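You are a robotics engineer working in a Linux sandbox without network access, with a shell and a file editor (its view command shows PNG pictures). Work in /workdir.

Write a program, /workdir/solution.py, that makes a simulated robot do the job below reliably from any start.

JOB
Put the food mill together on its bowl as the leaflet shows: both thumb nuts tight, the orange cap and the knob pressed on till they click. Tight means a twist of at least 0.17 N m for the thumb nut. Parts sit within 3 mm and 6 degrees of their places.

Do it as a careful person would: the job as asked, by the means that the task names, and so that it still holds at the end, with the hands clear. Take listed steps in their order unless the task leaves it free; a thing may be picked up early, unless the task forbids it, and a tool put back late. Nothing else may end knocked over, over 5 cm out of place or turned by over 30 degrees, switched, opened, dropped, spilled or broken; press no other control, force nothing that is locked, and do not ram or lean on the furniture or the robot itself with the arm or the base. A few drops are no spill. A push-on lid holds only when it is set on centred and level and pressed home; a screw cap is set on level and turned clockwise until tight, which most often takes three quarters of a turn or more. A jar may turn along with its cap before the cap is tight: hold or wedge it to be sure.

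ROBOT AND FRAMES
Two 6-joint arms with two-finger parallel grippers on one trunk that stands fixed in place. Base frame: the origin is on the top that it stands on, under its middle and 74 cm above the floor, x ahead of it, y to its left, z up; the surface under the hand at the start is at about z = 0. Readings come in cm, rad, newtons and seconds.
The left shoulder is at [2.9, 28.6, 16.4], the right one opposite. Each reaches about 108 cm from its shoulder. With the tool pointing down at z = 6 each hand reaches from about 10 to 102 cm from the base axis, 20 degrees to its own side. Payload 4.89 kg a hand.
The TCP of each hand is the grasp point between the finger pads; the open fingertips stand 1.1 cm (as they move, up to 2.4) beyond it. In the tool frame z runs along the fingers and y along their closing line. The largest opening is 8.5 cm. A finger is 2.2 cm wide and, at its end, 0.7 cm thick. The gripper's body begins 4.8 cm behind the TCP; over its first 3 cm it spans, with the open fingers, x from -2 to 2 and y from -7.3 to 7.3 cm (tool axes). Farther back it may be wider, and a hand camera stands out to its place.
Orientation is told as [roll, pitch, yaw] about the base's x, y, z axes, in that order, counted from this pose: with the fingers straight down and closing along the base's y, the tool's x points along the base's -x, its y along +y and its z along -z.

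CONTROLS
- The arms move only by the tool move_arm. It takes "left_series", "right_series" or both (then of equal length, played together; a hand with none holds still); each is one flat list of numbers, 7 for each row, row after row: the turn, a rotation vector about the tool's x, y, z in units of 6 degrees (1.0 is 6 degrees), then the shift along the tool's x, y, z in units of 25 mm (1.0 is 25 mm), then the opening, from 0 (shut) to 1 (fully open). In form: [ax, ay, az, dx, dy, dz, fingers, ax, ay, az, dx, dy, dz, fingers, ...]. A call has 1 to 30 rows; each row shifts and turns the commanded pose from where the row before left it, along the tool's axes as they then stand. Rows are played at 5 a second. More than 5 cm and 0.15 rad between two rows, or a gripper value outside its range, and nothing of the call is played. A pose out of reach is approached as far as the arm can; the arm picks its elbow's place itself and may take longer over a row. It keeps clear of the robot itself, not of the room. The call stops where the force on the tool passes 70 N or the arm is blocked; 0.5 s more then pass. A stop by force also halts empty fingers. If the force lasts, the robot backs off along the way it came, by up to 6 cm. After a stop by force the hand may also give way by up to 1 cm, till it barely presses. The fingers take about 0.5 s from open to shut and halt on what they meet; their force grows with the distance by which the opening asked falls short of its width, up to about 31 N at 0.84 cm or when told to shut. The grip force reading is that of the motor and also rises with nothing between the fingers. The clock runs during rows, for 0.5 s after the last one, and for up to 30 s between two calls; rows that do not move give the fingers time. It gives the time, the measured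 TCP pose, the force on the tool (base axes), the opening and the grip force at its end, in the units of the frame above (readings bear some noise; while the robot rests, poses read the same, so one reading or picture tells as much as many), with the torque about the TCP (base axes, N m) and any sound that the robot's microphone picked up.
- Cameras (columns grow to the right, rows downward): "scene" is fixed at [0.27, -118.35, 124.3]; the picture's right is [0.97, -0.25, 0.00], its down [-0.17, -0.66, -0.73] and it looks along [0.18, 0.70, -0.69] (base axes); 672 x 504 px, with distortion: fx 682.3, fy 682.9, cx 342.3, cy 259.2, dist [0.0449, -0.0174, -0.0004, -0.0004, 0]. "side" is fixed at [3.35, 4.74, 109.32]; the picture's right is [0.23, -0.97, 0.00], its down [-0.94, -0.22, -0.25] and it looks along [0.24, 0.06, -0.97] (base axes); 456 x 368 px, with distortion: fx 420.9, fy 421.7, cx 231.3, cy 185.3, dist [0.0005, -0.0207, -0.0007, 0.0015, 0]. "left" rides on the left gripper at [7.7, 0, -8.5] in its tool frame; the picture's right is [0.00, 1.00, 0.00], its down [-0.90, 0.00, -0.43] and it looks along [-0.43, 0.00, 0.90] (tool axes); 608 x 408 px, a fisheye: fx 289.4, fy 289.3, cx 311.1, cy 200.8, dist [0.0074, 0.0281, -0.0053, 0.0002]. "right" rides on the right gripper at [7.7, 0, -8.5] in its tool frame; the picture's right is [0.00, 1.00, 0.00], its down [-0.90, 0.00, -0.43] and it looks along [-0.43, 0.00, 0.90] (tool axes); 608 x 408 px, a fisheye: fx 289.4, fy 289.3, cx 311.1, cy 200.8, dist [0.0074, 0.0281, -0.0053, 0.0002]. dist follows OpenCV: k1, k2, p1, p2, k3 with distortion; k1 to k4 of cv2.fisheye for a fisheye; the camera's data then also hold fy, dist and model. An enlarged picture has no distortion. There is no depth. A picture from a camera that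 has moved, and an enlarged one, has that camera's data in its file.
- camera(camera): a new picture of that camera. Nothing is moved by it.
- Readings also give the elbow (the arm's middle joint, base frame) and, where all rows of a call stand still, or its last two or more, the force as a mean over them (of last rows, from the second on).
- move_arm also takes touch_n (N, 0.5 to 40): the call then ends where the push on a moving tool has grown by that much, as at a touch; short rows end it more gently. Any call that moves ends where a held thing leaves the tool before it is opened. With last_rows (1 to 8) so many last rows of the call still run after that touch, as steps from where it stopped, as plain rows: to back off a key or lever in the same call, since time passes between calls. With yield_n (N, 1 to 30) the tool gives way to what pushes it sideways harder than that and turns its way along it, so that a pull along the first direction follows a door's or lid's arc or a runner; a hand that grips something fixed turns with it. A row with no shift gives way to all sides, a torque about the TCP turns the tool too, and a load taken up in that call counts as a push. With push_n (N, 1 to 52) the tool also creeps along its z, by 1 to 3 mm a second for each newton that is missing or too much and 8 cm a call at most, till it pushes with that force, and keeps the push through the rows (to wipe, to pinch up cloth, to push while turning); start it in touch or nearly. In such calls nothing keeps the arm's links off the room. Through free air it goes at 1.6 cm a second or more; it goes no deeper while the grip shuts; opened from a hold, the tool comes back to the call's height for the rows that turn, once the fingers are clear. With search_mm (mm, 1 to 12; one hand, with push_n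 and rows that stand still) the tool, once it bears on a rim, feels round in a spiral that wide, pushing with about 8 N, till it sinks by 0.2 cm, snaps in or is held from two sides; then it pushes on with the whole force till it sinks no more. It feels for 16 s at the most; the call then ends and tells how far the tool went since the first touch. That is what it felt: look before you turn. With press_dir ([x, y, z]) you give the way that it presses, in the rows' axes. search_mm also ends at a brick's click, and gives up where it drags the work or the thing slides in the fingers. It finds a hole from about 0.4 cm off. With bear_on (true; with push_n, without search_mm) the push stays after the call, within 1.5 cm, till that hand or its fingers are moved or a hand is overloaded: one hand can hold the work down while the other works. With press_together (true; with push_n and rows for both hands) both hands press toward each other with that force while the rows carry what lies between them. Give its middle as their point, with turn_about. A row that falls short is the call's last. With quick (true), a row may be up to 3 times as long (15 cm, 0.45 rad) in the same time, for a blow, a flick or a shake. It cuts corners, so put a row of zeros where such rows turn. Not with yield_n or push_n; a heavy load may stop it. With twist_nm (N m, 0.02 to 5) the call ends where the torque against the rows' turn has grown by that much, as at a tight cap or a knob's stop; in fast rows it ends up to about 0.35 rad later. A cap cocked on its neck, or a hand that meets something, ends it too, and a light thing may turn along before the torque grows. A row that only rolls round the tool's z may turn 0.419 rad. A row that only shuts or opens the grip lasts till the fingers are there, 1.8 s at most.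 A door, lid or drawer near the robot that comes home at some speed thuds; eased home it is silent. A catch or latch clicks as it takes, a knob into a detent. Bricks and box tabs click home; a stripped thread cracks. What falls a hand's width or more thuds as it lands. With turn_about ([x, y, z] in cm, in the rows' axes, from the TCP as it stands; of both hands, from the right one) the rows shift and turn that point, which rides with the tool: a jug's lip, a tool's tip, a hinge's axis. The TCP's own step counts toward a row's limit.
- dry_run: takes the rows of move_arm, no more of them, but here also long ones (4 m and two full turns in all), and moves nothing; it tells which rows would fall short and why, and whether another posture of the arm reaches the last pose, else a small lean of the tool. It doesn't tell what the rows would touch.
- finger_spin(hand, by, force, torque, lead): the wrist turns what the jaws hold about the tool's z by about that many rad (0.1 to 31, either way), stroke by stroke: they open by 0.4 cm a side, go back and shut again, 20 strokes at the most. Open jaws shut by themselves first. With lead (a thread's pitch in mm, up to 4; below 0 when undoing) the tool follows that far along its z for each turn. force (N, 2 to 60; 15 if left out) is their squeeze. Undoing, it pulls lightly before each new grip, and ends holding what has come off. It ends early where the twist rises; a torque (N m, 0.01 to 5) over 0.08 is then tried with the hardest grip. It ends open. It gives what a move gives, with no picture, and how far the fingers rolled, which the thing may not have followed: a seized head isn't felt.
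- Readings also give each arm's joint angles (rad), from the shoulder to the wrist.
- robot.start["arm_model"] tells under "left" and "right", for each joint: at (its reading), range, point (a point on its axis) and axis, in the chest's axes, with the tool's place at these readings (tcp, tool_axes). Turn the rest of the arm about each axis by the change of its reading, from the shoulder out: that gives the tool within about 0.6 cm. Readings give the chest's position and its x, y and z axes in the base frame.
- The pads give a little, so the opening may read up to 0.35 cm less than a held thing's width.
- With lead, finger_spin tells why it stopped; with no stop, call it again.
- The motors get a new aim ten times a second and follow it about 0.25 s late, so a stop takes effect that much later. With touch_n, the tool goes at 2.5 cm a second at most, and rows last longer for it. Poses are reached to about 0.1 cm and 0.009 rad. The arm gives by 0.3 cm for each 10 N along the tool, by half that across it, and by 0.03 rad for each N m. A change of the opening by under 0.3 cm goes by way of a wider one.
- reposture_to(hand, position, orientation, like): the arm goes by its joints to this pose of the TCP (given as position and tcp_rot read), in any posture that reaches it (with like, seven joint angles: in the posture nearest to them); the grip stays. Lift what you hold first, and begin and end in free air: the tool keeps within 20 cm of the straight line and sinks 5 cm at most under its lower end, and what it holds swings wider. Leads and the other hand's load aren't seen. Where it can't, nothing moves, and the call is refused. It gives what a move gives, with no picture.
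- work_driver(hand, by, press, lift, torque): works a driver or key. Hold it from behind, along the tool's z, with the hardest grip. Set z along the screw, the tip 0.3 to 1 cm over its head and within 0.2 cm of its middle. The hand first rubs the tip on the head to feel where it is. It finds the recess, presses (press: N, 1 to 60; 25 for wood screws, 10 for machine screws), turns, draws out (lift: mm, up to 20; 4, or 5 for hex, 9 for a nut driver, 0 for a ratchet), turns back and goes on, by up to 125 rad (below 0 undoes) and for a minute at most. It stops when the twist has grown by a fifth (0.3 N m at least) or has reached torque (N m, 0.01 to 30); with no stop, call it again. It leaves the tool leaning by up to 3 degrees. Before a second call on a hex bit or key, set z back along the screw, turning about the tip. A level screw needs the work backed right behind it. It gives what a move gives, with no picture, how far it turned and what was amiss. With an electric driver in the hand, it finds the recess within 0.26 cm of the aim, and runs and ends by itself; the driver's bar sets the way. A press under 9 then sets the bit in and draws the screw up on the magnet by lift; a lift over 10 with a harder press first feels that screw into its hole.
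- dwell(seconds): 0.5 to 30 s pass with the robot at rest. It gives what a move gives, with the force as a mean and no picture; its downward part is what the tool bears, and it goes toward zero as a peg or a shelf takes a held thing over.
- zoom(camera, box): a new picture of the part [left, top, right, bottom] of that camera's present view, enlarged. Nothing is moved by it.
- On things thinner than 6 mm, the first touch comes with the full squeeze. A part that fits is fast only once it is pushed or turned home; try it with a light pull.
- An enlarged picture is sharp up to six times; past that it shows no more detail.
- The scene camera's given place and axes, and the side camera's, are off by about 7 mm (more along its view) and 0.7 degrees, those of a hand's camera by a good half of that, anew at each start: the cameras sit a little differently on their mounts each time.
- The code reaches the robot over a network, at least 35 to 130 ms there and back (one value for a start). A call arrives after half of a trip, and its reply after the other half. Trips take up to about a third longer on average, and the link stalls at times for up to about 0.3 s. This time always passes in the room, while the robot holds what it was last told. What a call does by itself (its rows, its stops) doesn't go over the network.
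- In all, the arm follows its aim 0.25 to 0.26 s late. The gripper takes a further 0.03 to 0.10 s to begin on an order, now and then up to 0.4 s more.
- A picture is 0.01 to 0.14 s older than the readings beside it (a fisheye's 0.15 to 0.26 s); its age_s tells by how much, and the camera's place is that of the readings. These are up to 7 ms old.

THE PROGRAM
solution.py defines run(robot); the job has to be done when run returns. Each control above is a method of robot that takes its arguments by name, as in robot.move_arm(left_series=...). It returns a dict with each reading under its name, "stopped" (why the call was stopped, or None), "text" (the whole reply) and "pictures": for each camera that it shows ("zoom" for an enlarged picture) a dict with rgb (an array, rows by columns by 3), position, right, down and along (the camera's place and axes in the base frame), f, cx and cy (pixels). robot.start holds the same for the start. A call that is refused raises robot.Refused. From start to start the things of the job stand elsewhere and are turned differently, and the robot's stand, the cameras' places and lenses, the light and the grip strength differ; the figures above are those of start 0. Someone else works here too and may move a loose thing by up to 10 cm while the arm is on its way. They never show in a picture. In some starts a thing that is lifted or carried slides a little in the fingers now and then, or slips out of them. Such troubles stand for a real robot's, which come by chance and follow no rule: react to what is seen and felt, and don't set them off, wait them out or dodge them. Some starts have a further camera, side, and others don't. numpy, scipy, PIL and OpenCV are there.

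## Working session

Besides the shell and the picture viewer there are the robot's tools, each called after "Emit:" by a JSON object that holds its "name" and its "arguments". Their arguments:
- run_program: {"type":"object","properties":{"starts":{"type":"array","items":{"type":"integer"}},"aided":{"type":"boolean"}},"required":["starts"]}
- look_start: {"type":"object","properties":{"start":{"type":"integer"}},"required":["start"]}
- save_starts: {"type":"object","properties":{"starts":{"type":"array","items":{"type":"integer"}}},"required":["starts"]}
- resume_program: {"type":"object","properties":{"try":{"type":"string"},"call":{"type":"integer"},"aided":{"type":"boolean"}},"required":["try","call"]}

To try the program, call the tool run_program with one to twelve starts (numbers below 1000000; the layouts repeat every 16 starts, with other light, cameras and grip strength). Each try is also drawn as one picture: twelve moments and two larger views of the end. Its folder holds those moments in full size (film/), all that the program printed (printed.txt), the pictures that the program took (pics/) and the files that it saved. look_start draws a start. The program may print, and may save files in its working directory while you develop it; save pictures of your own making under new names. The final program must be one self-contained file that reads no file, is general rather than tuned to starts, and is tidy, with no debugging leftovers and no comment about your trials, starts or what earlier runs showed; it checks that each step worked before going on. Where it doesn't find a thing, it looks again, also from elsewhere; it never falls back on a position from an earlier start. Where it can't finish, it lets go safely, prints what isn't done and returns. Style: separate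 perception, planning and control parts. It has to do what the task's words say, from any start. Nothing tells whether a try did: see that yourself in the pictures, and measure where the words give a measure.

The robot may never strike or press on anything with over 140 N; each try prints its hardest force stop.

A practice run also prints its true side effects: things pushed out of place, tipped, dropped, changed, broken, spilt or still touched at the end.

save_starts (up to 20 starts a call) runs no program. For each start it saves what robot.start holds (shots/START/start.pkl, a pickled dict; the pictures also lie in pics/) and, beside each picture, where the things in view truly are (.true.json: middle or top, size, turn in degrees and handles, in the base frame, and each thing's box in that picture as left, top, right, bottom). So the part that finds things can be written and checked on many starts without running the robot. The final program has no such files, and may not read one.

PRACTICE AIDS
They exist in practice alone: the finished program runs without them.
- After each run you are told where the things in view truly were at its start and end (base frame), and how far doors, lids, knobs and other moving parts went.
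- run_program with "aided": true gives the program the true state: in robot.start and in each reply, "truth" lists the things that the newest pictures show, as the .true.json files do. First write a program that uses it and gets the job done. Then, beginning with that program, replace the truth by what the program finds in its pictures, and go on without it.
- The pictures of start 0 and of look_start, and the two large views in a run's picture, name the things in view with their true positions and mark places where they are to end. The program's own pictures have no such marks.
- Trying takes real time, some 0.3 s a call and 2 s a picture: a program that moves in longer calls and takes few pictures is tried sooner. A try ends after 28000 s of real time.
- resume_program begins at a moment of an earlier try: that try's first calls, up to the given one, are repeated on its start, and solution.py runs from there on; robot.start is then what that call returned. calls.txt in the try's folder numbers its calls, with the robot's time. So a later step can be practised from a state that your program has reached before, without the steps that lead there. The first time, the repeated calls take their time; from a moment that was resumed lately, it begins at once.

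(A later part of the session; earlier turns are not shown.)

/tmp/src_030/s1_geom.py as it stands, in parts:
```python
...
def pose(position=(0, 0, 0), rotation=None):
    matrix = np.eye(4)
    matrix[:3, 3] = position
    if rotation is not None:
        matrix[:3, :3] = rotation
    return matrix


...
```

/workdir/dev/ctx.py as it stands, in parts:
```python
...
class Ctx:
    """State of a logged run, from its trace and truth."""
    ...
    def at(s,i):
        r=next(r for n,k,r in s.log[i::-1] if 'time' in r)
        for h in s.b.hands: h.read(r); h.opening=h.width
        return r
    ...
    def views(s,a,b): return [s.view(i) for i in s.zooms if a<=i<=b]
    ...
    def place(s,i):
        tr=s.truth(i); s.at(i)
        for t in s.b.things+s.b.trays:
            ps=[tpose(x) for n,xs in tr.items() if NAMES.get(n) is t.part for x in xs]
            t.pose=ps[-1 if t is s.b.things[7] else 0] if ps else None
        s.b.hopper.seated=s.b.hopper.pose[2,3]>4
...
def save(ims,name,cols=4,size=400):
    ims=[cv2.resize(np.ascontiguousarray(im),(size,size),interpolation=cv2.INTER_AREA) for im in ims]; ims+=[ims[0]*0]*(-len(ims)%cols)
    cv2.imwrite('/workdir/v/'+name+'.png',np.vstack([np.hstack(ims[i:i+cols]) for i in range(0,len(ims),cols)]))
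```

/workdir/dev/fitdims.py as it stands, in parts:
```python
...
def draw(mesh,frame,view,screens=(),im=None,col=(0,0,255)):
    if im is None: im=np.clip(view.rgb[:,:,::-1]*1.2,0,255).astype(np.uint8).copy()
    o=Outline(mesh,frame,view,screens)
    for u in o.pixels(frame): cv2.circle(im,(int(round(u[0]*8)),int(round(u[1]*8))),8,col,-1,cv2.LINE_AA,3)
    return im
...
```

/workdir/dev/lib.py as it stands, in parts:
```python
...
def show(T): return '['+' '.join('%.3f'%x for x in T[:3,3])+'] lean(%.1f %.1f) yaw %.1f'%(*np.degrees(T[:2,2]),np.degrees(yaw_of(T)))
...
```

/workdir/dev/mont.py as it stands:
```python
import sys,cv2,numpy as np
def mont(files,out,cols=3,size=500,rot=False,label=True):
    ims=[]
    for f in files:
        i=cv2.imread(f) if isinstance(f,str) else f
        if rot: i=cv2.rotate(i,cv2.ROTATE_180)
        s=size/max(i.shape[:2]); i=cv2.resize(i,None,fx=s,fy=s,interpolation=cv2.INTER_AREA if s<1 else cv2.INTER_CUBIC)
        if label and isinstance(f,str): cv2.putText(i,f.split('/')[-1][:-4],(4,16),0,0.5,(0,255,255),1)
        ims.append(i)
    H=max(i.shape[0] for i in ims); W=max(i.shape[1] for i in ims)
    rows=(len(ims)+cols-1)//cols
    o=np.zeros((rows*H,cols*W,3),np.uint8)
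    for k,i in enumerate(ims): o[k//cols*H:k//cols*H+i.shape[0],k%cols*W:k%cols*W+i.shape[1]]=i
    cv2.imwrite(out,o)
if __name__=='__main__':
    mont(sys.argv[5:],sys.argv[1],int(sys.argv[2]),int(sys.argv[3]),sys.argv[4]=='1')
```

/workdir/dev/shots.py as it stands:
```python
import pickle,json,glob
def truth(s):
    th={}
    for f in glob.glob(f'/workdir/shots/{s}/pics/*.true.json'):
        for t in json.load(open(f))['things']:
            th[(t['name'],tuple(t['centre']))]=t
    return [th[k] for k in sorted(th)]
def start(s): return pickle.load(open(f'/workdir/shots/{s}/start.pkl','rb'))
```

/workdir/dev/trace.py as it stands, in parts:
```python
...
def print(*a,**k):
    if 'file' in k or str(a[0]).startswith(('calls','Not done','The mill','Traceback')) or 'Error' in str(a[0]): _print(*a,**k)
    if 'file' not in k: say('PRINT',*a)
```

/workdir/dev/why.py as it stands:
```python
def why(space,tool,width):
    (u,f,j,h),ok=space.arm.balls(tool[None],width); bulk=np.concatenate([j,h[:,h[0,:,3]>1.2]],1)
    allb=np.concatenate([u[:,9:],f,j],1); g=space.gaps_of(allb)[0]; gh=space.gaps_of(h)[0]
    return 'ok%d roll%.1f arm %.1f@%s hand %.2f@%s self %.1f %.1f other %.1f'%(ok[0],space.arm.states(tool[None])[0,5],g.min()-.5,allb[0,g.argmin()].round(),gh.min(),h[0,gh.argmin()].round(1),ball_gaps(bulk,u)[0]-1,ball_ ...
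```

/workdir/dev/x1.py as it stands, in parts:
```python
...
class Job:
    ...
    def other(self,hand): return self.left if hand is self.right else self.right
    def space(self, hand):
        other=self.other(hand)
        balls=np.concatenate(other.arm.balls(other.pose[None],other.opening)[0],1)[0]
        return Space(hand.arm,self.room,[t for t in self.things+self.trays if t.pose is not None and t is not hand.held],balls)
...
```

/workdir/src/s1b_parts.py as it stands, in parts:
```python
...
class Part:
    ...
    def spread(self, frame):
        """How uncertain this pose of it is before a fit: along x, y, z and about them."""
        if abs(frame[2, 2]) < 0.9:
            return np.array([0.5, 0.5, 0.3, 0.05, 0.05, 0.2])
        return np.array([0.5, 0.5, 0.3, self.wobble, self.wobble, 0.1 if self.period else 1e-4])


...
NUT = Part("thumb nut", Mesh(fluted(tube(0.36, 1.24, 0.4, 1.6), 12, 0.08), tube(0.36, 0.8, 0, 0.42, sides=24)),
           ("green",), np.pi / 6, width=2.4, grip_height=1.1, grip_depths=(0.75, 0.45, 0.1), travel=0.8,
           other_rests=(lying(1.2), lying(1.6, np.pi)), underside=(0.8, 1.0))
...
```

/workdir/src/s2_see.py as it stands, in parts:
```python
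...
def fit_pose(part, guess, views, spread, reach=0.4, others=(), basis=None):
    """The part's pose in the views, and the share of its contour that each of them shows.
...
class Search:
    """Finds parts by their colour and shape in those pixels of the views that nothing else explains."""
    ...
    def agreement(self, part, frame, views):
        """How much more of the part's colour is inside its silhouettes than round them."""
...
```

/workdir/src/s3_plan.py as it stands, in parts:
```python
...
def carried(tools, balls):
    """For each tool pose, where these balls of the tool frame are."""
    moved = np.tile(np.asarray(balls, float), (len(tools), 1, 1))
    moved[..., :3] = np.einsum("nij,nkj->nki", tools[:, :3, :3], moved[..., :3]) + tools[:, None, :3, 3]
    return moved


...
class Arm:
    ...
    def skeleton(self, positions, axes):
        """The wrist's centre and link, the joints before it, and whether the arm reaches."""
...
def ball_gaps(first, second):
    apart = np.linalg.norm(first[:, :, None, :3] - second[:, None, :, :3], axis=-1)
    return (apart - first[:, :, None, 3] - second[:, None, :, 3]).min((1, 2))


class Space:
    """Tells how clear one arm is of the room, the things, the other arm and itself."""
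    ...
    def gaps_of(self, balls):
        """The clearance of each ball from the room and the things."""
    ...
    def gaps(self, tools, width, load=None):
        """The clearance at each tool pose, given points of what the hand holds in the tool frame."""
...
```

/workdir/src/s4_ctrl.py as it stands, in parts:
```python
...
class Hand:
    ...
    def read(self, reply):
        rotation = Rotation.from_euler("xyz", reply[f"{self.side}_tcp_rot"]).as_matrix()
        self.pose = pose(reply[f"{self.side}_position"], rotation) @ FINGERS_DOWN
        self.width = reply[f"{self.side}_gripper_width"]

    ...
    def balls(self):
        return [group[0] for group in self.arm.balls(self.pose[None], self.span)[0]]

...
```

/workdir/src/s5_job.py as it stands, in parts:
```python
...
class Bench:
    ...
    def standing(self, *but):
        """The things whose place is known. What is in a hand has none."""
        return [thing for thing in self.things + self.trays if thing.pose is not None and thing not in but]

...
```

```bash
cd /workdir; cat dev/lib.py | head -70; cat > dev/q5.py <<'E'
exec(open('/workdir/dev/ctx.py').read())
c=Ctx(36,62)
for i in (340,343,344,345):
    n,k,r=c.log[i]; print(i,n,{a:b for a,b in r.items() if a not in ('pictures','truth','text') and ('left' in a or 'reach' in a or a=='stopped' or 'right_pos' in a or 'right_el' in a)})
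c.place(344); b=c.b
for i in (340,343,344):
    c.at(i); h=b.left
    (upper,fore,joint,hand),reached=h.arm.balls(h.pose[None],5.0)
    wide=np.concatenate([joint,hand[:,hand[0,:,3]>1.2],hand[:,:1],carried(h.pose[None],Space.FINGER_ZONE)],1)
    print(i,b.space(h).gaps(h.pose,5.0),'room',b.space(h).gaps_of(np.concatenate([upper[:,9:],fore,joint],1)).min(),'self',ball_gaps(wide,upper),ball_gaps(wide[:,joint.shape[1]:],fore),'other',ball_gaps(np.concatenate([upper,fore,wide],1),np.concatenate(h.other.balls)[None]))
    print([np.round(x[0],1) for x in h.arm.skeleton(h.pose[None,:3,3],h.pose[None,:3,2])])
E
OMP_NUM_THREADS=1 python3 dev/q5.py
```

```text
import glob,sys,pickle,time
sys.path.insert(0,'/workdir/dev')
for f in sorted(glob.glob('/workdir/src/s*.py')): exec(compile(open(f).read(),f,'exec'))
np.set_printoptions(precision=3,suppress=True,linewidth=160)
from mont import mont
import shots
def oldload(f,side='left',mount=None):
    p=pickle.load(open('/workdir/runs/'+f+'.pkl','rb'))
    Rt=Rotation.from_matrix(np.c_[p['right'],p['down'],p['along']]).as_matrix()@CAMERA_MOUNT[:3,:3].T
    return View(p,pose(p['tcp'],Rt),CAMERA_MOUNT if mount is None else mount)
def draw(mesh,frame,view,im=None,col=(0,0,255)):
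    if im is None: im=np.clip(view.rgb[:,:,::-1]*1.2,0,255).astype(np.uint8).copy()
    o=Outline(mesh,frame,view)
    for u in o.pixels(frame): cv2.circle(im,(int(round(u[0]*8)),int(round(u[1]*8))),8,col,-1,cv2.LINE_AA,3)
    return im
def show(T): return '['+' '.join('%.3f'%x for x in T[:3,3])+'] lean(%.1f %.1f) yaw %.1f'%(*np.degrees(T[:2,2]),np.degrees(yaw_of(T)))
def err(T): return 'd[%.3f %.3f %.3f] r[%.2f %.2f %.2f]'%(*T[:3,3],*np.degrees(turn_vector(T)))
NAMES={'puree bowl':BOWL,'mill hopper':HOPPER,'sieve disc':SIEVE,'mill paddle':PADDLE,'spacer sleeve':SLEEVE,'bridge bar':BRIDGE,'thumb nut':NUT,'mill crank':CRANK,'shaft cap':CAP,'crank knob':KNOB,'hopper tray':LARGE_TRAY,'crank tray':SMALL_TRAY}
def tpose(t):
    part=NAMES[t['name']]; c=list(t['centre'])
    if 'tray' in t['name']: return upright([c[0],c[1],0],np.radians(t['yaw']))
    return upright(c,np.radians(t['yaw']))@turn(y=np.radians(t['tilt']) if part is CRANK else 0)@shift(*-part.mesh.middle)
def truths(s): return [(NAMES[t['name']],tpose(t)) for t in shots.truth(s%16) if t['name'] in NAMES]
def unpack(r):
    r=dict(r)
    if r.get('pictures'): r['pictures']={k:dict(p,rgb=cv2.imread(p['rgb'])[:,:,::-1] if isinstance(p['rgb'],str) else cv2.imdecode(p['rgb'],1)) for k,p in r['pictures'].items()}
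    return r
def loadlog(d):
    log=pickle.load(open(d+'/log.pkl','rb')); files=sorted(glob.glob(d+'/pics/*zoom*.png'),key=lambda f:int(f.split('/')[-1].split('_')[0]))
    for n,k,r in log:
        for name,p in (r.get('pictures') or {}).items():
            if p['rgb'] is None: p['rgb']=files.pop(0) if name=='zoom' else d+'/pics/000_%s.png'%name
    return log
class Replay:
    class Refused(Exception): pass
    def __init__(s,log): s.start=unpack(log[0][2])
    def zoom(s,**k): return unpack(s.reply)
def logviews(d,mounts=None):
    """[(call, side, view)] of a run"""
    log=loadlog(d); rb=Replay(log); hands={s:Hand(rb,s,[]) for s in('left','right')}; out=[]; hands['left'].other,hands['right'].other=hands['right'],hands['left']
    for i,(n,k,r) in enumerate(log):
        if 'time' in r:
            for h in hands.values(): h.read(r)
        if n=='zoom':
            h=hands[k['camera']]; rb.reply=r
            if mounts: h.optics.mount=mounts[h.side]
            v=h.look((30,0,0),5,pause=0); v.side=h.side
            out.append((i,h.side,v))
    return out
SURVEYS=sorted(glob.glob('/workdir/runs/02[34]_*'),key=lambda d:int(d.split('start')[1]))

def survey(d,cal=True):
    s=int(d.split('start')[1]); M=pickle.load(open('/workdir/dev/mounts.pkl','rb'))
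    vs=[v for _,_,v in logviews(d,M[s] if cal else None)[:9 if '023' in d else 12]]
    for side in('left','right'):
        own=[v for v in vs if v.side==side]; own[0].optics.balance(own)
    return s,vs
COL={'wood':(40,90,140),'cream':(150,230,240),'green':(0,200,0),'orange':(0,120,255),'blue':(160,80,0),'grey':(220,220,220),'black':(255,0,255)}
def tintim(v,op=None):
    im=np.zeros_like(v.rgb)
    for k,c in COL.items(): im[v.tints[k]]=c
    if op is not None: im[~op]//=3
    return im
340 move_arm {'stopped': None, 'left_position': [21.8, 10.83, 14.72], 'left_tcp_rot': [-0.001, -0.787, -1.576], 'left_wrist_force': [-0.9, -0.3, 0.2], 'left_mean force': [-0.02, 0.09, -0.11], 'left_wrist_torque': [0.01, -0.02, -0.01], 'left_gripper_width': 4.96, 'left_finger_force': 0.1, 'left_joint angles': [0.038, -0.768, 0.0, 2.745, 2.009, 0.784, -1.525], 'left_elbow': [-23.69, 42.5, 47.07], 'right_position': [27.19, -37.26, 30.06], 'right_elbow': [-21.71, -27.79, 45.51], "left joints allow a turn about the tool's z of": [1.396, -4.538]}
343 move_arm {'stopped': None, 'left_position': [21.92, 9.8, 13.81], 'left_tcp_rot': [0.0, -0.787, -1.578], 'left_wrist_force': [-0.1, 0.6, 0.8], 'left_wrist_torque': [-0.03, 0.03, 0.01], 'left_gripper_width': 5.01, 'left_finger_force': 0.1, 'left_joint angles': [0.098, -0.67, 0.0, 2.768, 2.189, 0.787, -1.442], 'left_elbow': [-20.5, 44.01, 49.85], 'left hand out of reach, approached as far as the arm can': "row 2 (row 2: the arm would meet the robot's body; short by 1.4 cm and 0.0 rad)", 'right_position': [27.19, -37.26, 30.06], 'right_elbow': [-21.71, -27.79, 45.51], "left joints allow a turn about the tool's z of": [1.571, -4.363]}
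344 move_arm {'stopped': None, 'left_position': [21.77, 10.81, 14.76], 'left_tcp_rot': [0.0, -0.789, -1.576], 'left_wrist_force': [-0.4, -0.1, -0.4], 'left_wrist_torque': [-0.01, 0.01, 0.05], 'left_gripper_width': 4.96, 'left_finger_force': 0.1, 'left_joint angles': [0.038, -0.773, 0.0, 2.745, 2.004, 0.782, -1.525], 'left_elbow': [-23.56, 42.29, 46.84], 'right_position': [27.19, -37.26, 30.06], 'right_elbow': [-21.71, -27.79, 45.51], "left joints allow a turn about the tool's z of": [1.396, -4.538]}
345 move_arm {'stopped': None, 'left_position': [21.78, 10.82, 14.76], 'left_tcp_rot': [-0.002, -0.787, -1.576], 'left_wrist_force': [0.5, -0.1, 0.3], 'left_mean force': [-0.15, 0.13, 0.13], 'left_wrist_torque': [0.02, 0.01, -0.03], 'left_gripper_width': 5.03, 'left_finger_force': 0.1, 'left_joint angles': [0.038, -0.771, 0.0, 2.744, 2.004, 0.784, -1.525], 'left_elbow': [-23.67, 42.46, 47.05], 'right_position': [27.19, -37.25, 30.06], 'right_elbow': [-21.71, -27.79, 45.51], "left joints allow a turn about the tool's z of": [1.396, -4.538]}
340 [2.469] room 3.0 self [4.171] [17.254] other [29.074]Traceback (most recent call last):
    return bound(*args, **kwds)
numpy._core._exceptions._UFuncOutputCastingError: Cannot cast ufunc 'multiply' output from dtype('float64') to dtype('bool') with casting rule 'same_kind'

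During handling of the above exception, another exception occurred:

Traceback (most recent call last):
  File "/workdir/dev/q5.py", line 11, in <module>
    print([np.round(x[0],1) for x in h.arm.skeleton(h.pose[None,:3,3],h.pose[None,:3,2])])
           ~~~~~~~~^^^^^^^^
numpy._core._exceptions._UFuncOutputCastingError: Cannot cast ufunc 'multiply' output from dtype('float64') to dtype('bool') with casting rule 'same_kind'
```

```bash
cd /workdir; cat > dev/q5.py <<'E'
exec(open('/workdir/dev/ctx.py').read())
ims=[]
for run,st,a,z,k in ((36,56,498,508,7),(36,56,540,548,7),(36,60,592,597,10),(36,60,630,636,10),(36,52,578,583,10)):
    c=Ctx(run,st); c.place(z); b=c.b; th=b.things[k]
    if th.part is NUT and th.pose[2,3]>4: th=b.things[6]
    vs=c.views(a,z); others=b.standing(th)
    search=Search(vs,b.room,others)
    frame,shares=fit_pose(th.part,th.pose,vs,th.part.spread(th.pose),others=others)
    print(st,a,th.part.name,show(th.pose),shares,[round(search.agreement(th.part,frame,[v]),2) for v in vs])
    ims+=[draw(th.part.mesh,frame,v) for v in vs][:4]+[np.zeros((9,9,3),np.uint8)]*(4-len(vs))
save(ims,'q5',4,300)
E
OMP_NUM_THREADS=1 python3 dev/q5.py
```

```text
56 498 thumb nut [28.000 4.000 0.000] lean(0.0 0.0) yaw -17.0 [0.703 0.707 0.   ] [np.float64(0.94), np.float64(0.94), np.float64(0.0)]
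56 540 thumb nut [28.000 4.000 0.000] lean(0.0 0.0) yaw -17.0 [0.    0.744] [np.float64(0.0), np.float64(0.95)]
60 592 knob [30.800 10.600 0.050] lean(0.0 0.0) yaw 78.0 [0.802 0.   ] [np.float64(0.94), np.float64(0.0)]
60 630 knob [30.800 10.600 0.050] lean(0.0 0.0) yaw 78.0 [0.072 0.411] [np.float64(0.0), np.float64(0.0)]
52 578 knob [23.600 0.700 0.050] lean(0.0 0.0) yaw 12.0 [0. 0. 0.] [np.float64(0.0), np.float64(0.0), np.float64(0.0)]
```

View /workdir/v/q5.png

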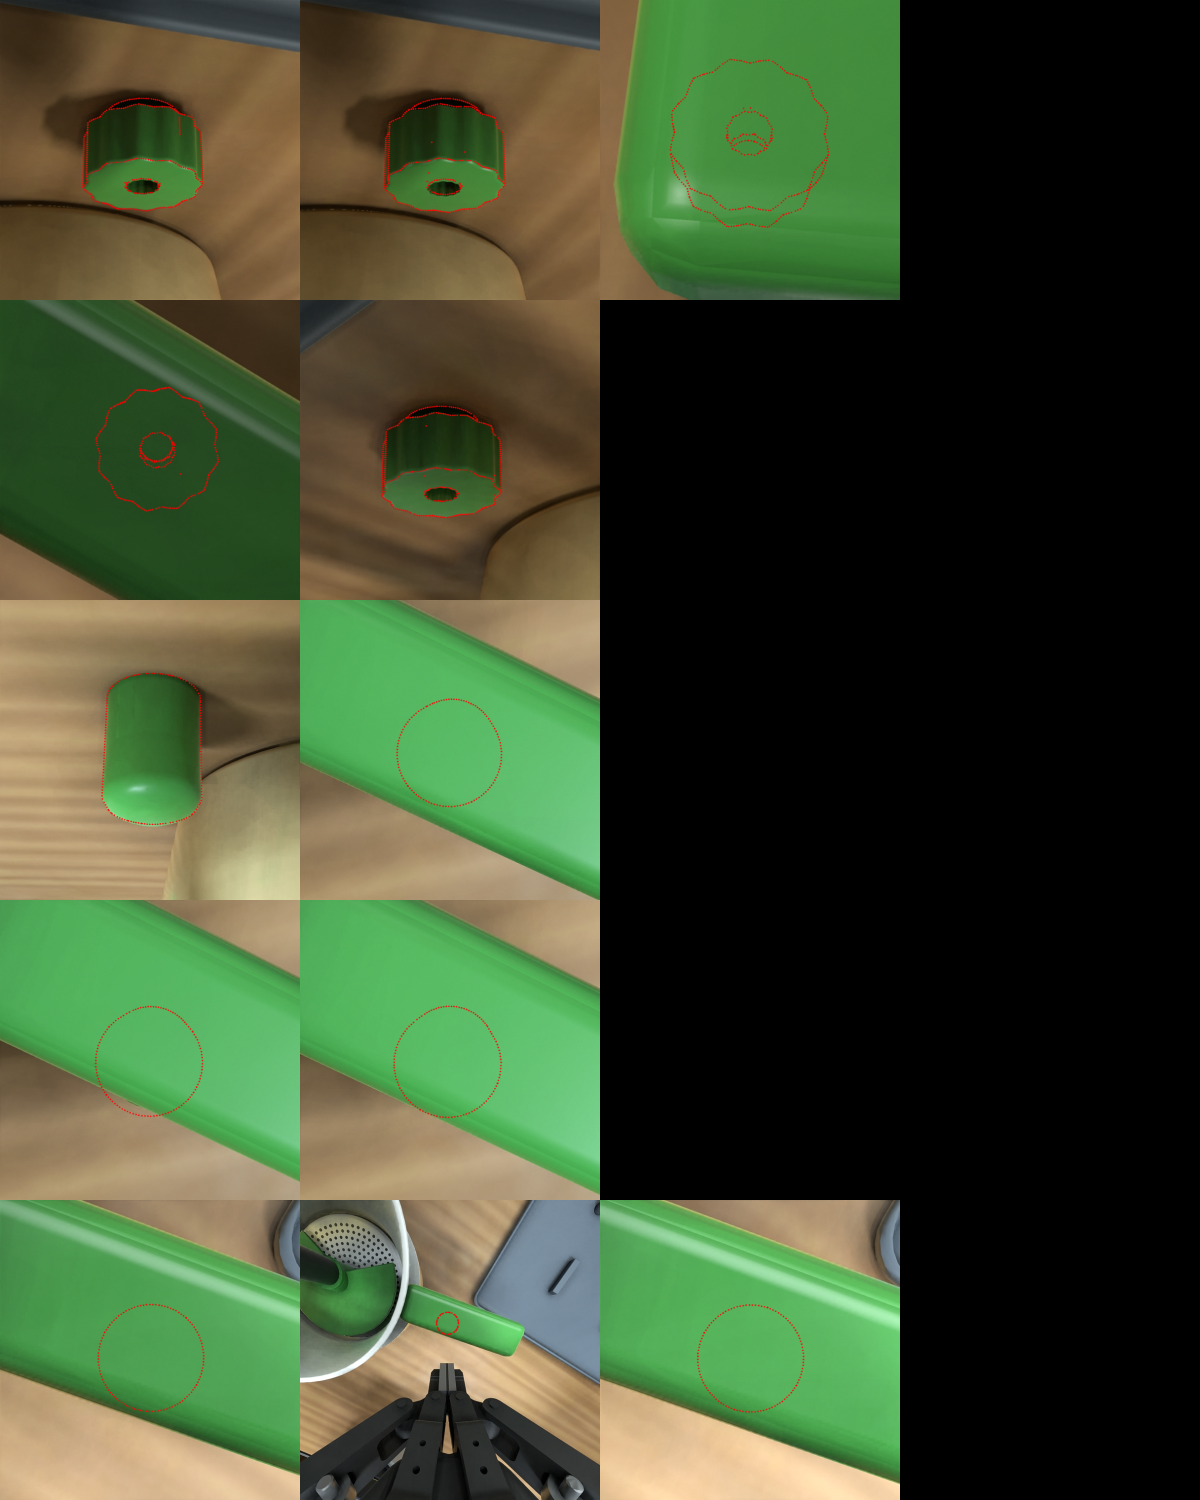

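```bash
cd /workdir; cat dev/ed.py; sed -n 1,150p src/s2_see.py; cat src/s1b_parts.py
```

```text
G='src/s1_geom.py'; T='src/s1b_parts.py'; S='src/s2_see.py'; P='src/s3_plan.py'; C='src/s4_ctrl.py'; J='src/s5_job.py'
def sub(f,a,b):
    s=open(f).read(); assert s.count(a)==1,(f,a,s.count(a)); open(f,'w').write(s.replace(a,b))
def cut(f,a,b,new):
    s=open(f).read(); assert s.count(a)==1,(f,a,s.count(a)); i=s.index(a); j=s.index(b,i+1) if b else len(s); open(f,'w').write(s[:i]+new+s[j:])

# =============================================================================
# Perception: cameras, contour fitting, calibration and search
# =============================================================================

CAMERA_MOUNT = shift(7.68, 0, -8.44) @ turn(y=-0.445) @ turn(z=np.pi / 2)
TONE_MIX = np.array([[0.3, 0.5, 0.2], [1, 0, -1], [-0.5, 1, -0.5]], np.float32)
WOOD_TONE = np.array([4.7, 0.51, 0.05])


class Optics:
    """What is learnt about a hand's camera: where it sits and how the bench's wood looks in it."""

    def __init__(self):
        self.mount, self.wood = CAMERA_MOUNT, WOOD_TONE

    def balance(self, views):
        tones = np.concatenate([view.tones[::4, ::4].reshape(-1, 3) for view in views])
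        wooden = (np.abs(tones - WOOD_TONE) < [1, 0.25, 0.08]).all(1)
        if wooden.any():
            self.wood = np.median(tones[wooden], 0)


class View:
    """An enlarged (pinhole) picture with the pose of the tool that took it."""

    def __init__(self, picture, tool, optics, screen, arms):
        self.rgb = np.ascontiguousarray(picture["rgb"])
        self.f = picture["f"]
        self.centre = np.array([picture["cx"], picture["cy"]])
        self.size = np.array(self.rgb.shape[1::-1])
        self.tool, self.optics = tool, optics
        self.screen = screen  # triangles of the hand and its load
        self.arms = arms  # balls that fill the rest of the robot

    @property
    def camera(self):
        return self.tool @ self.optics.mount

    @property
    def eye(self):
        return self.camera[:3, 3]

    def project(self, points):
        local = apply(inverse(self.camera), points)
        return self.f * local[..., :2] / np.maximum(local[..., 2:], 1e-3) + self.centre

    def rays(self, pixels):
        flat = (np.asarray(pixels, float) - self.centre) / self.f
        return np.concatenate([flat, np.ones_like(flat[..., :1])], -1) @ self.camera[:3, :3].T

    def on_level(self, pixels, height):
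        rays = self.rays(pixels)
        return self.eye + rays * (height - self.eye[2]) / np.minimum(rays[..., 2:], -1e-6)

    def scale(self, point):
        """Pixels for each cm at that point."""
        return self.f / max(apply(inverse(self.camera), point)[2], 1.0)

    def contains(self, pixels, border=2):
        return ((pixels >= border) & (pixels < self.size - 1 - border)).all(-1)

    @property
    def coarse_pixels(self):
        return np.stack(np.meshgrid(*(np.arange(2, size, 4) for size in self.size)), -1)

    def enlarged(self, coarse_mask):
        return cv2.resize(coarse_mask.astype(np.uint8), self.size.tolist(), interpolation=cv2.INTER_NEAREST) > 0

    def brush(self, width):
        """A square for cv2's filters that covers so many cm of the bench."""
        side = width * self.scale(self.on_level(self.size / 2, 2.0))
        return np.ones((2 * int(side / 2) + 1,) * 2, np.uint8)

    @cached_property
    def tones(self):
        """Log brightness, red against blue, and green against both: shadows touch only the first."""
        return cv2.transform(np.log(cv2.GaussianBlur(self.rgb.astype(np.float32), (0, 0), 1) + 8), TONE_MIX)

    @cached_property
    def tints(self):
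        light, red, green = cv2.split(self.tones - self.optics.wood.astype(np.float32))
        yellow = green - 0.12 * red
        dark = cv2.morphologyEx(light, cv2.MORPH_BLACKHAT, self.brush(4.5)) > 0.45
        return {"wood": (np.abs(red) < 0.25) & (np.abs(yellow) < 0.035),
                "cream": (np.abs(red + 0.1) < 0.3) & (yellow > 0.035) & (yellow < 0.18) & (light > -0.8),
                "green": (yellow > 0.18) & (red < 0.3),
                "orange": (red > 0.4) & (green < 0.3),
                "grey": (np.abs(red + 0.47) < 0.185) & (green < 0.03) & (light > -0.65),
                "blue": (red < -0.62) & (green < 0.05),
                "black": dark & (green < 0.1) & (red < 0.25)}

    def tinted(self, part):
        return np.any([self.tints[tint] for tint in part.tints], 0)

    def silhouette(self, triangles):
        a, b, c = apply(inverse(self.camera), triangles).transpose(1, 0, 2)
        shown = ((np.cross(b - a, c - a) * a).sum(1) < 0) & (np.min([a, b, c], 0)[:, 2] > 1)
        mask = np.zeros(self.size[::-1], np.uint8)
        for corners in np.round(8 * self.project(triangles[shown])).astype(np.int32):
            cv2.fillConvexPoly(mask, corners, 1, shift=3)
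        return mask

    @cached_property
    def past_arms(self):
        """The pixels that no arm covers."""
        rays = unit(self.rays(self.coarse_pixels))
        towards = self.arms[:, :3] - self.eye
        sine = np.minimum((self.arms[:, 3] + 0.8) / np.linalg.norm(towards, axis=1), 1)
        return self.enlarged((rays @ unit(towards).T < np.sqrt(1 - sine ** 2)).all(-1))

    @cached_property
    def past_robot(self):
        return self.past_arms & (cv2.dilate(self.silhouette(self.screen), self.brush(0.8)) == 0)


def sample(image, pixels, beyond=None):
    """The image's values at the pixels. Outside it they are `beyond`, or else those of its border."""
    flat = np.asarray(pixels, np.float32).reshape(-1, 2)
    rows = np.pad(flat, ((0, -len(flat) % 1024), (0, 0))).reshape(-1, 1024, 2)
    border = cv2.BORDER_REPLICATE if beyond is None else cv2.BORDER_CONSTANT
    values = cv2.remap(np.asarray(image, np.float32), rows, None, cv2.INTER_LINEAR, None, border, beyond or 0)
    return values.reshape(-1, *image.shape[2:])[:len(flat)].reshape(pixels.shape[:-1] + image.shape[2:])


def hidden(view, points, triangles, slack=0.015):
    """Which points lie behind one of the triangles (all in the base frame)."""
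    corners = apply(inverse(view.camera), triangles)
    local = apply(inverse(view.camera), points)
    a, b, c = corners.transpose(1, 0, 2)
    normal = np.cross(b - a, c - a)
    reach = np.einsum("ij,ij->i", normal, a)
    front = reach < -1e-9
    a, b, c, normal, reach = a[front], b[front], c[front], normal[front], reach[front]
    rays = unit(local)
    inside = np.ones((len(points), len(a)), bool)
    for first, second in ((a, b), (b, c), (c, a)):
        inside &= rays @ unit(np.cross(second, first)).T > 2e-5
    point, face = np.nonzero(inside)
    depth = reach[face] / np.einsum("ij,ij->i", rays[point], normal[face])
    behind = np.zeros(len(points), bool)
    behind[point[depth < np.linalg.norm(local[point], axis=1) - slack]] = True
    return behind


class Outline:
    """The contour points of a mesh that one view shows, in the mesh's own frame."""

    def __init__(self, mesh, frame, view, others=(), count=400):
        self.view = view


@dataclass(eq=False)
class Part:
    """A kind of thing on the bench. Its origin is at the foot of its axis."""

    name: str
    mesh: Mesh
    tints: tuple
    period: float = 0.0  # the turn about its axis that leaves it unchanged; 0 if it is round
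    width: float = 0.0  # between the fingers
    grip_height: float = 0.0
    grip_depths: tuple = ()  # how far the fingertips may reach past that height, best first
    travel: float = 0.0  # from first meeting the mill to its seat
    other_rests: tuple = ()  # how it can lie after a fall
    underside: tuple = ()  # if it looks much the same upside down: the radius of a ring there, and its body's middle
    wobble: float = 0.01  # how far it may lean when it stands
    level: float = 0.2  # about how high above the bench it may stand

    @property
    def phases(self):
        """The turns about its axis that a fit has to start from, so that any flutes fall into step."""
        return (0, self.period / 2) if 0 < self.period < 1 else (0,)

    def spread(self, frame):
        """How uncertain this pose of it is before a fit: along x, y, z and about them."""
        if abs(frame[2, 2]) < 0.9:
            return np.array([0.5, 0.5, 0.3, 0.05, 0.05, 0.2])
        return np.array([0.5, 0.5, 0.3, self.wobble, self.wobble, 0.1 if self.period else 1e-4])


@dataclass(eq=False)
class Thing:
    """One thing on the bench, where it is believed to be and where it belongs."""

    part: Part
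    host: object = None
    seat: np.ndarray = None  # its place in the host's frame
    guide: object = None  # what it has to be lined up with on the way there
    post: tuple = None  # where on the guide
    pose: np.ndarray = None
    score: float = 0.0  # how well that pose fitted the pictures, from 0 to 1
    fast: bool = False  # whether its thread has taken or it has clicked
    seated: bool = False  # whether it is done and checked

    @property
    def middle(self):
        return apply(self.pose, self.part.mesh.middle)

    @property
    def triangles(self):
        return apply(self.pose, self.part.mesh.triangles)

    @property
    def fallen(self):
        return lean_of(self.pose) > 1

    @property
    def form(self):
        """The part as the fingers have to take it."""
        return CRANK_BY_ITS_ENDS if self.part is CRANK and self.fallen else self.part

    @property
    def raised(self):
        """Whether it is well above the bench."""
        return apply(self.pose, self.part.mesh.landmarks)[:, 2].min() > 3.5

    def sits(self, above=0.3):
        """Whether it is in its place on the host, or at most that far above it.

        Its post or the rim round it centres whatever is this close and this low.
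        """
        miss = inverse(self.host.pose @ self.seat) @ self.pose
        slack = 1.8 if self.fast else 1.0  # what is fast cannot be far off, so a miss is more likely misread
        return (np.hypot(*miss[:2, 3]) < 0.55 and -0.35 * slack < miss[2, 3] < above
                and lean_of(miss) < (0.07 + 0.15 / self.part.mesh.radius) * slack)


def lying(height, angle=np.pi / 2):
    return shift(z=height) @ turn(y=angle)


def tray_mesh(length, width, *fittings):
    x, y = length / 2, width / 2
    corners = np.array([[1, 1, 0], [-1, 1, 0], [-1, -1, 0], [1, -1, 0]])
    profile = [(-x, 0), (0, 0), (0, 1.2), (-0.5, 1.2), (-0.6, TRAY_FLOOR), (-y, TRAY_FLOOR)]
    return Mesh(np.array([corners * [max(x + r, 0), max(y + r, 0), 0] + z * UP for r, z in profile]), *fittings)


STUD, CRANK_ARM, TRAY_FLOOR = 7.7, 4.6, 0.4
HANDLE = np.array([0, -11.3, 5.25])
HEX = {"sides": 6, "phase": np.pi / 6}

BOWL = Part("bowl", Mesh(lathe(
    [(0, 0), (4.9, 0), (6.03, 3.4), (6.06, 7), (5.7, 6.95), (5.7, 3.4), (5.1, 0.44), (0, 0.44)])), ("cream",))
HOPPER = Part("hopper", Mesh(
    lathe([(4.4, 0), (5.12, 0), (5.42, 1.82), (6.33, 1.82), (6.33, 2.2), (5.45, 2.2), (6.58, 7),
           (6.34, 7), (5, 0.4), (4.4, 0.4), (4.4, 0)]),
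    block((6.42, 8.98), (-1.2, 1.2), (6.38, 6.98)), block((-8.98, -6.42), (-1.2, 1.2), (6.38, 6.98)),
    rod(0.3, 6.9, 8.32, 0.1, sides=16, x=STUD), rod(0.3, 6.9, 8.32, 0.1, sides=16, x=-STUD),
    block((-1.07, 1.07), (-13.5, -6.2), (4.6, 5.9))),
    ("grey", "green"), 2 * np.pi, width=0.3, grip_height=7.0, grip_depths=(2.8,), travel=1.9)
SIEVE = Part("sieve disc", Mesh(rod(4.9, 0, 0.3), rod(0.6, 0.1, 2.5, 0.12, sides=24)),
             ("grey",), width=1.2, grip_height=1.7, grip_depths=(1.0, 0.5), travel=7.0, wobble=0.03)
PADDLE = Part("paddle", Mesh(
    screw_blade((0.9, 4.6), np.radians([60, 300]), (0.33, 2.17), 0.2), rod(1.1, 0, 2.65, sides=24),
    rod(0.495, 1, 6.92, sides=16), rod(0.46, 6.8, 8.34, **HEX), rod(0.32, 8.2, 9.35, 0.1, sides=16)),
    ("green",), 2 * np.pi, width=1.0, grip_height=5.4, grip_depths=(1.5, 0.8), travel=6.5, wobble=0.05,
    other_rests=tuple(lying(4.75, 2.08) @ turn(z=a) for a in np.radians([-90, 90, 135, 180, 225])))
SLEEVE = Part("sleeve", Mesh(tube(0.54, 0.88, 0, 3.5, sides=32)),
              ("black",), width=1.76, grip_height=2.3, grip_depths=(1.0, 0.5, 0.0), travel=6.7,
              other_rests=(lying(0.88),))
BRIDGE = Part("bridge bar", Mesh(
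    block((-9.1, 9.1), (-1.2, 1.2), (0, 0.6)),
    marks=[ring(0.53, 0.6), ring(0.38, 0.6, x=STUD), ring(0.38, 0.6, x=-STUD)]),
    ("grey",), np.pi, width=2.4, grip_height=0.3, grip_depths=(0.7, 0.1), travel=3.1, wobble=0.03, level=1.0)
NUT = Part("thumb nut", Mesh(fluted(tube(0.36, 1.24, 0.4, 1.6), 12, 0.08), tube(0.36, 0.8, 0, 0.42, sides=24)),
           ("green",), np.pi / 6, width=2.4, grip_height=1.1, grip_depths=(0.75, 0.45, 0.1), travel=0.8,
           other_rests=(lying(1.2), lying(1.6, np.pi)), underside=(0.8, 1.0))
CRANK = Part("crank", Mesh(
    rod(1.1, 0, 1.43, sides=32), block((0.7, 5.7), (-0.78, 0.78), (0.72, 1.33)),
    rod(0.39, 1.2, 2.85, 0.1, sides=16, x=CRANK_ARM), marks=[ring(0.5, 1.43, **HEX)]),
    ("grey",), 2 * np.pi, width=2.2, grip_height=0.9, grip_depths=(0.65, 0.3), travel=2.5, wobble=0.12, level=0.5,
    other_rests=(*(lying(1.1, 0.056) @ turn(x=way * np.pi / 2) for way in (1, -1)), lying(1.66, -0.253) @ turn(x=np.pi)))
CRANK_BY_ITS_ENDS = replace(CRANK, width=6.8, grip_height=0.8, grip_depths=(0.0,))
CAP = Part("orange cap", Mesh(lathe([(0, 0), (0.9, 0), (0.9, 1.35), (0.83, 1.53), (0.65, 1.6), (0, 1.6)], 32)),
           ("orange",), width=1.8, grip_height=1.1, grip_depths=(0.8, 0.45, 0.0), travel=1.0,
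           other_rests=(lying(0.9),), underside=(0.45, 0.8))
KNOB = Part("knob", Mesh(lathe([(0, 0), (1.22, 0), (1.24, 2.8), (1.1, 3.05), (0.7, 3.22), (0, 3.3)], 32)),
            ("green",), width=2.45, grip_height=1.9, grip_depths=(1.3, 0.5, 0.1), travel=1.5,
            other_rests=(lying(1.23),))
LARGE_TRAY = Part("large tray", tray_mesh(30, 22), ("blue",), np.pi, level=0.0)
SMALL_TRAY = Part("small tray", tray_mesh(
    25, 22, block((7.25, 7.8), (0.4, 2.7), (0.4, 1.0)),
    *(block((x - 0.4, x + 0.4), (-4.8, -1.2), (0.4, 1.3)) for x in (-4.5, 4.5)),
    *(rod(radius, 0.4, top, 0.1, sides=12) + [x, y, 0]
      for x, y, radius, top in ((-5.5, 4.5, 0.5, 2.3), (2.5, 7, 0.45, 2.0), (3, 1.5, 0.3, 1.4)))),
    ("blue",), 2 * np.pi, level=0.0)
TRAYS = (LARGE_TRAY, SMALL_TRAY)
FASTENERS = (NUT, CAP, KNOB)


def mill_things():
    """The bowl and the parts that go on it, in the leaflet's order."""
    bowl = Thing(BOWL)
    hopper = Thing(HOPPER, bowl, shift(z=5.2), bowl, (0, 0, 7))
    sieve = Thing(SIEVE, hopper, shift(z=0.4), hopper, (0, 0, 0.4))
    paddle = Thing(PADDLE, sieve, shift(z=0.3), sieve, (0, 0, 2))
    sleeve = Thing(SLEEVE, paddle, shift(z=2.65), paddle, (0, 0, 8))
    bridge = Thing(BRIDGE, hopper, shift(z=7.0), paddle, (0, 0, 8))
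    nuts = [Thing(NUT, hopper, shift(x, 0, 7.6), hopper, (x, 0, 8)) for x in (STUD, -STUD)]
    crank = Thing(CRANK, paddle, shift(z=6.92), paddle, (0, 0, 8))
    cap = Thing(CAP, crank, shift(z=1.43), paddle, (0, 0, 9))
    knob = Thing(KNOB, crank, shift(CRANK_ARM, 0, 1.33), crank, (CRANK_ARM, 0, 2.4))
    return [bowl, hopper, sieve, paddle, sleeve, bridge, *nuts, crank, cap, knob]
```

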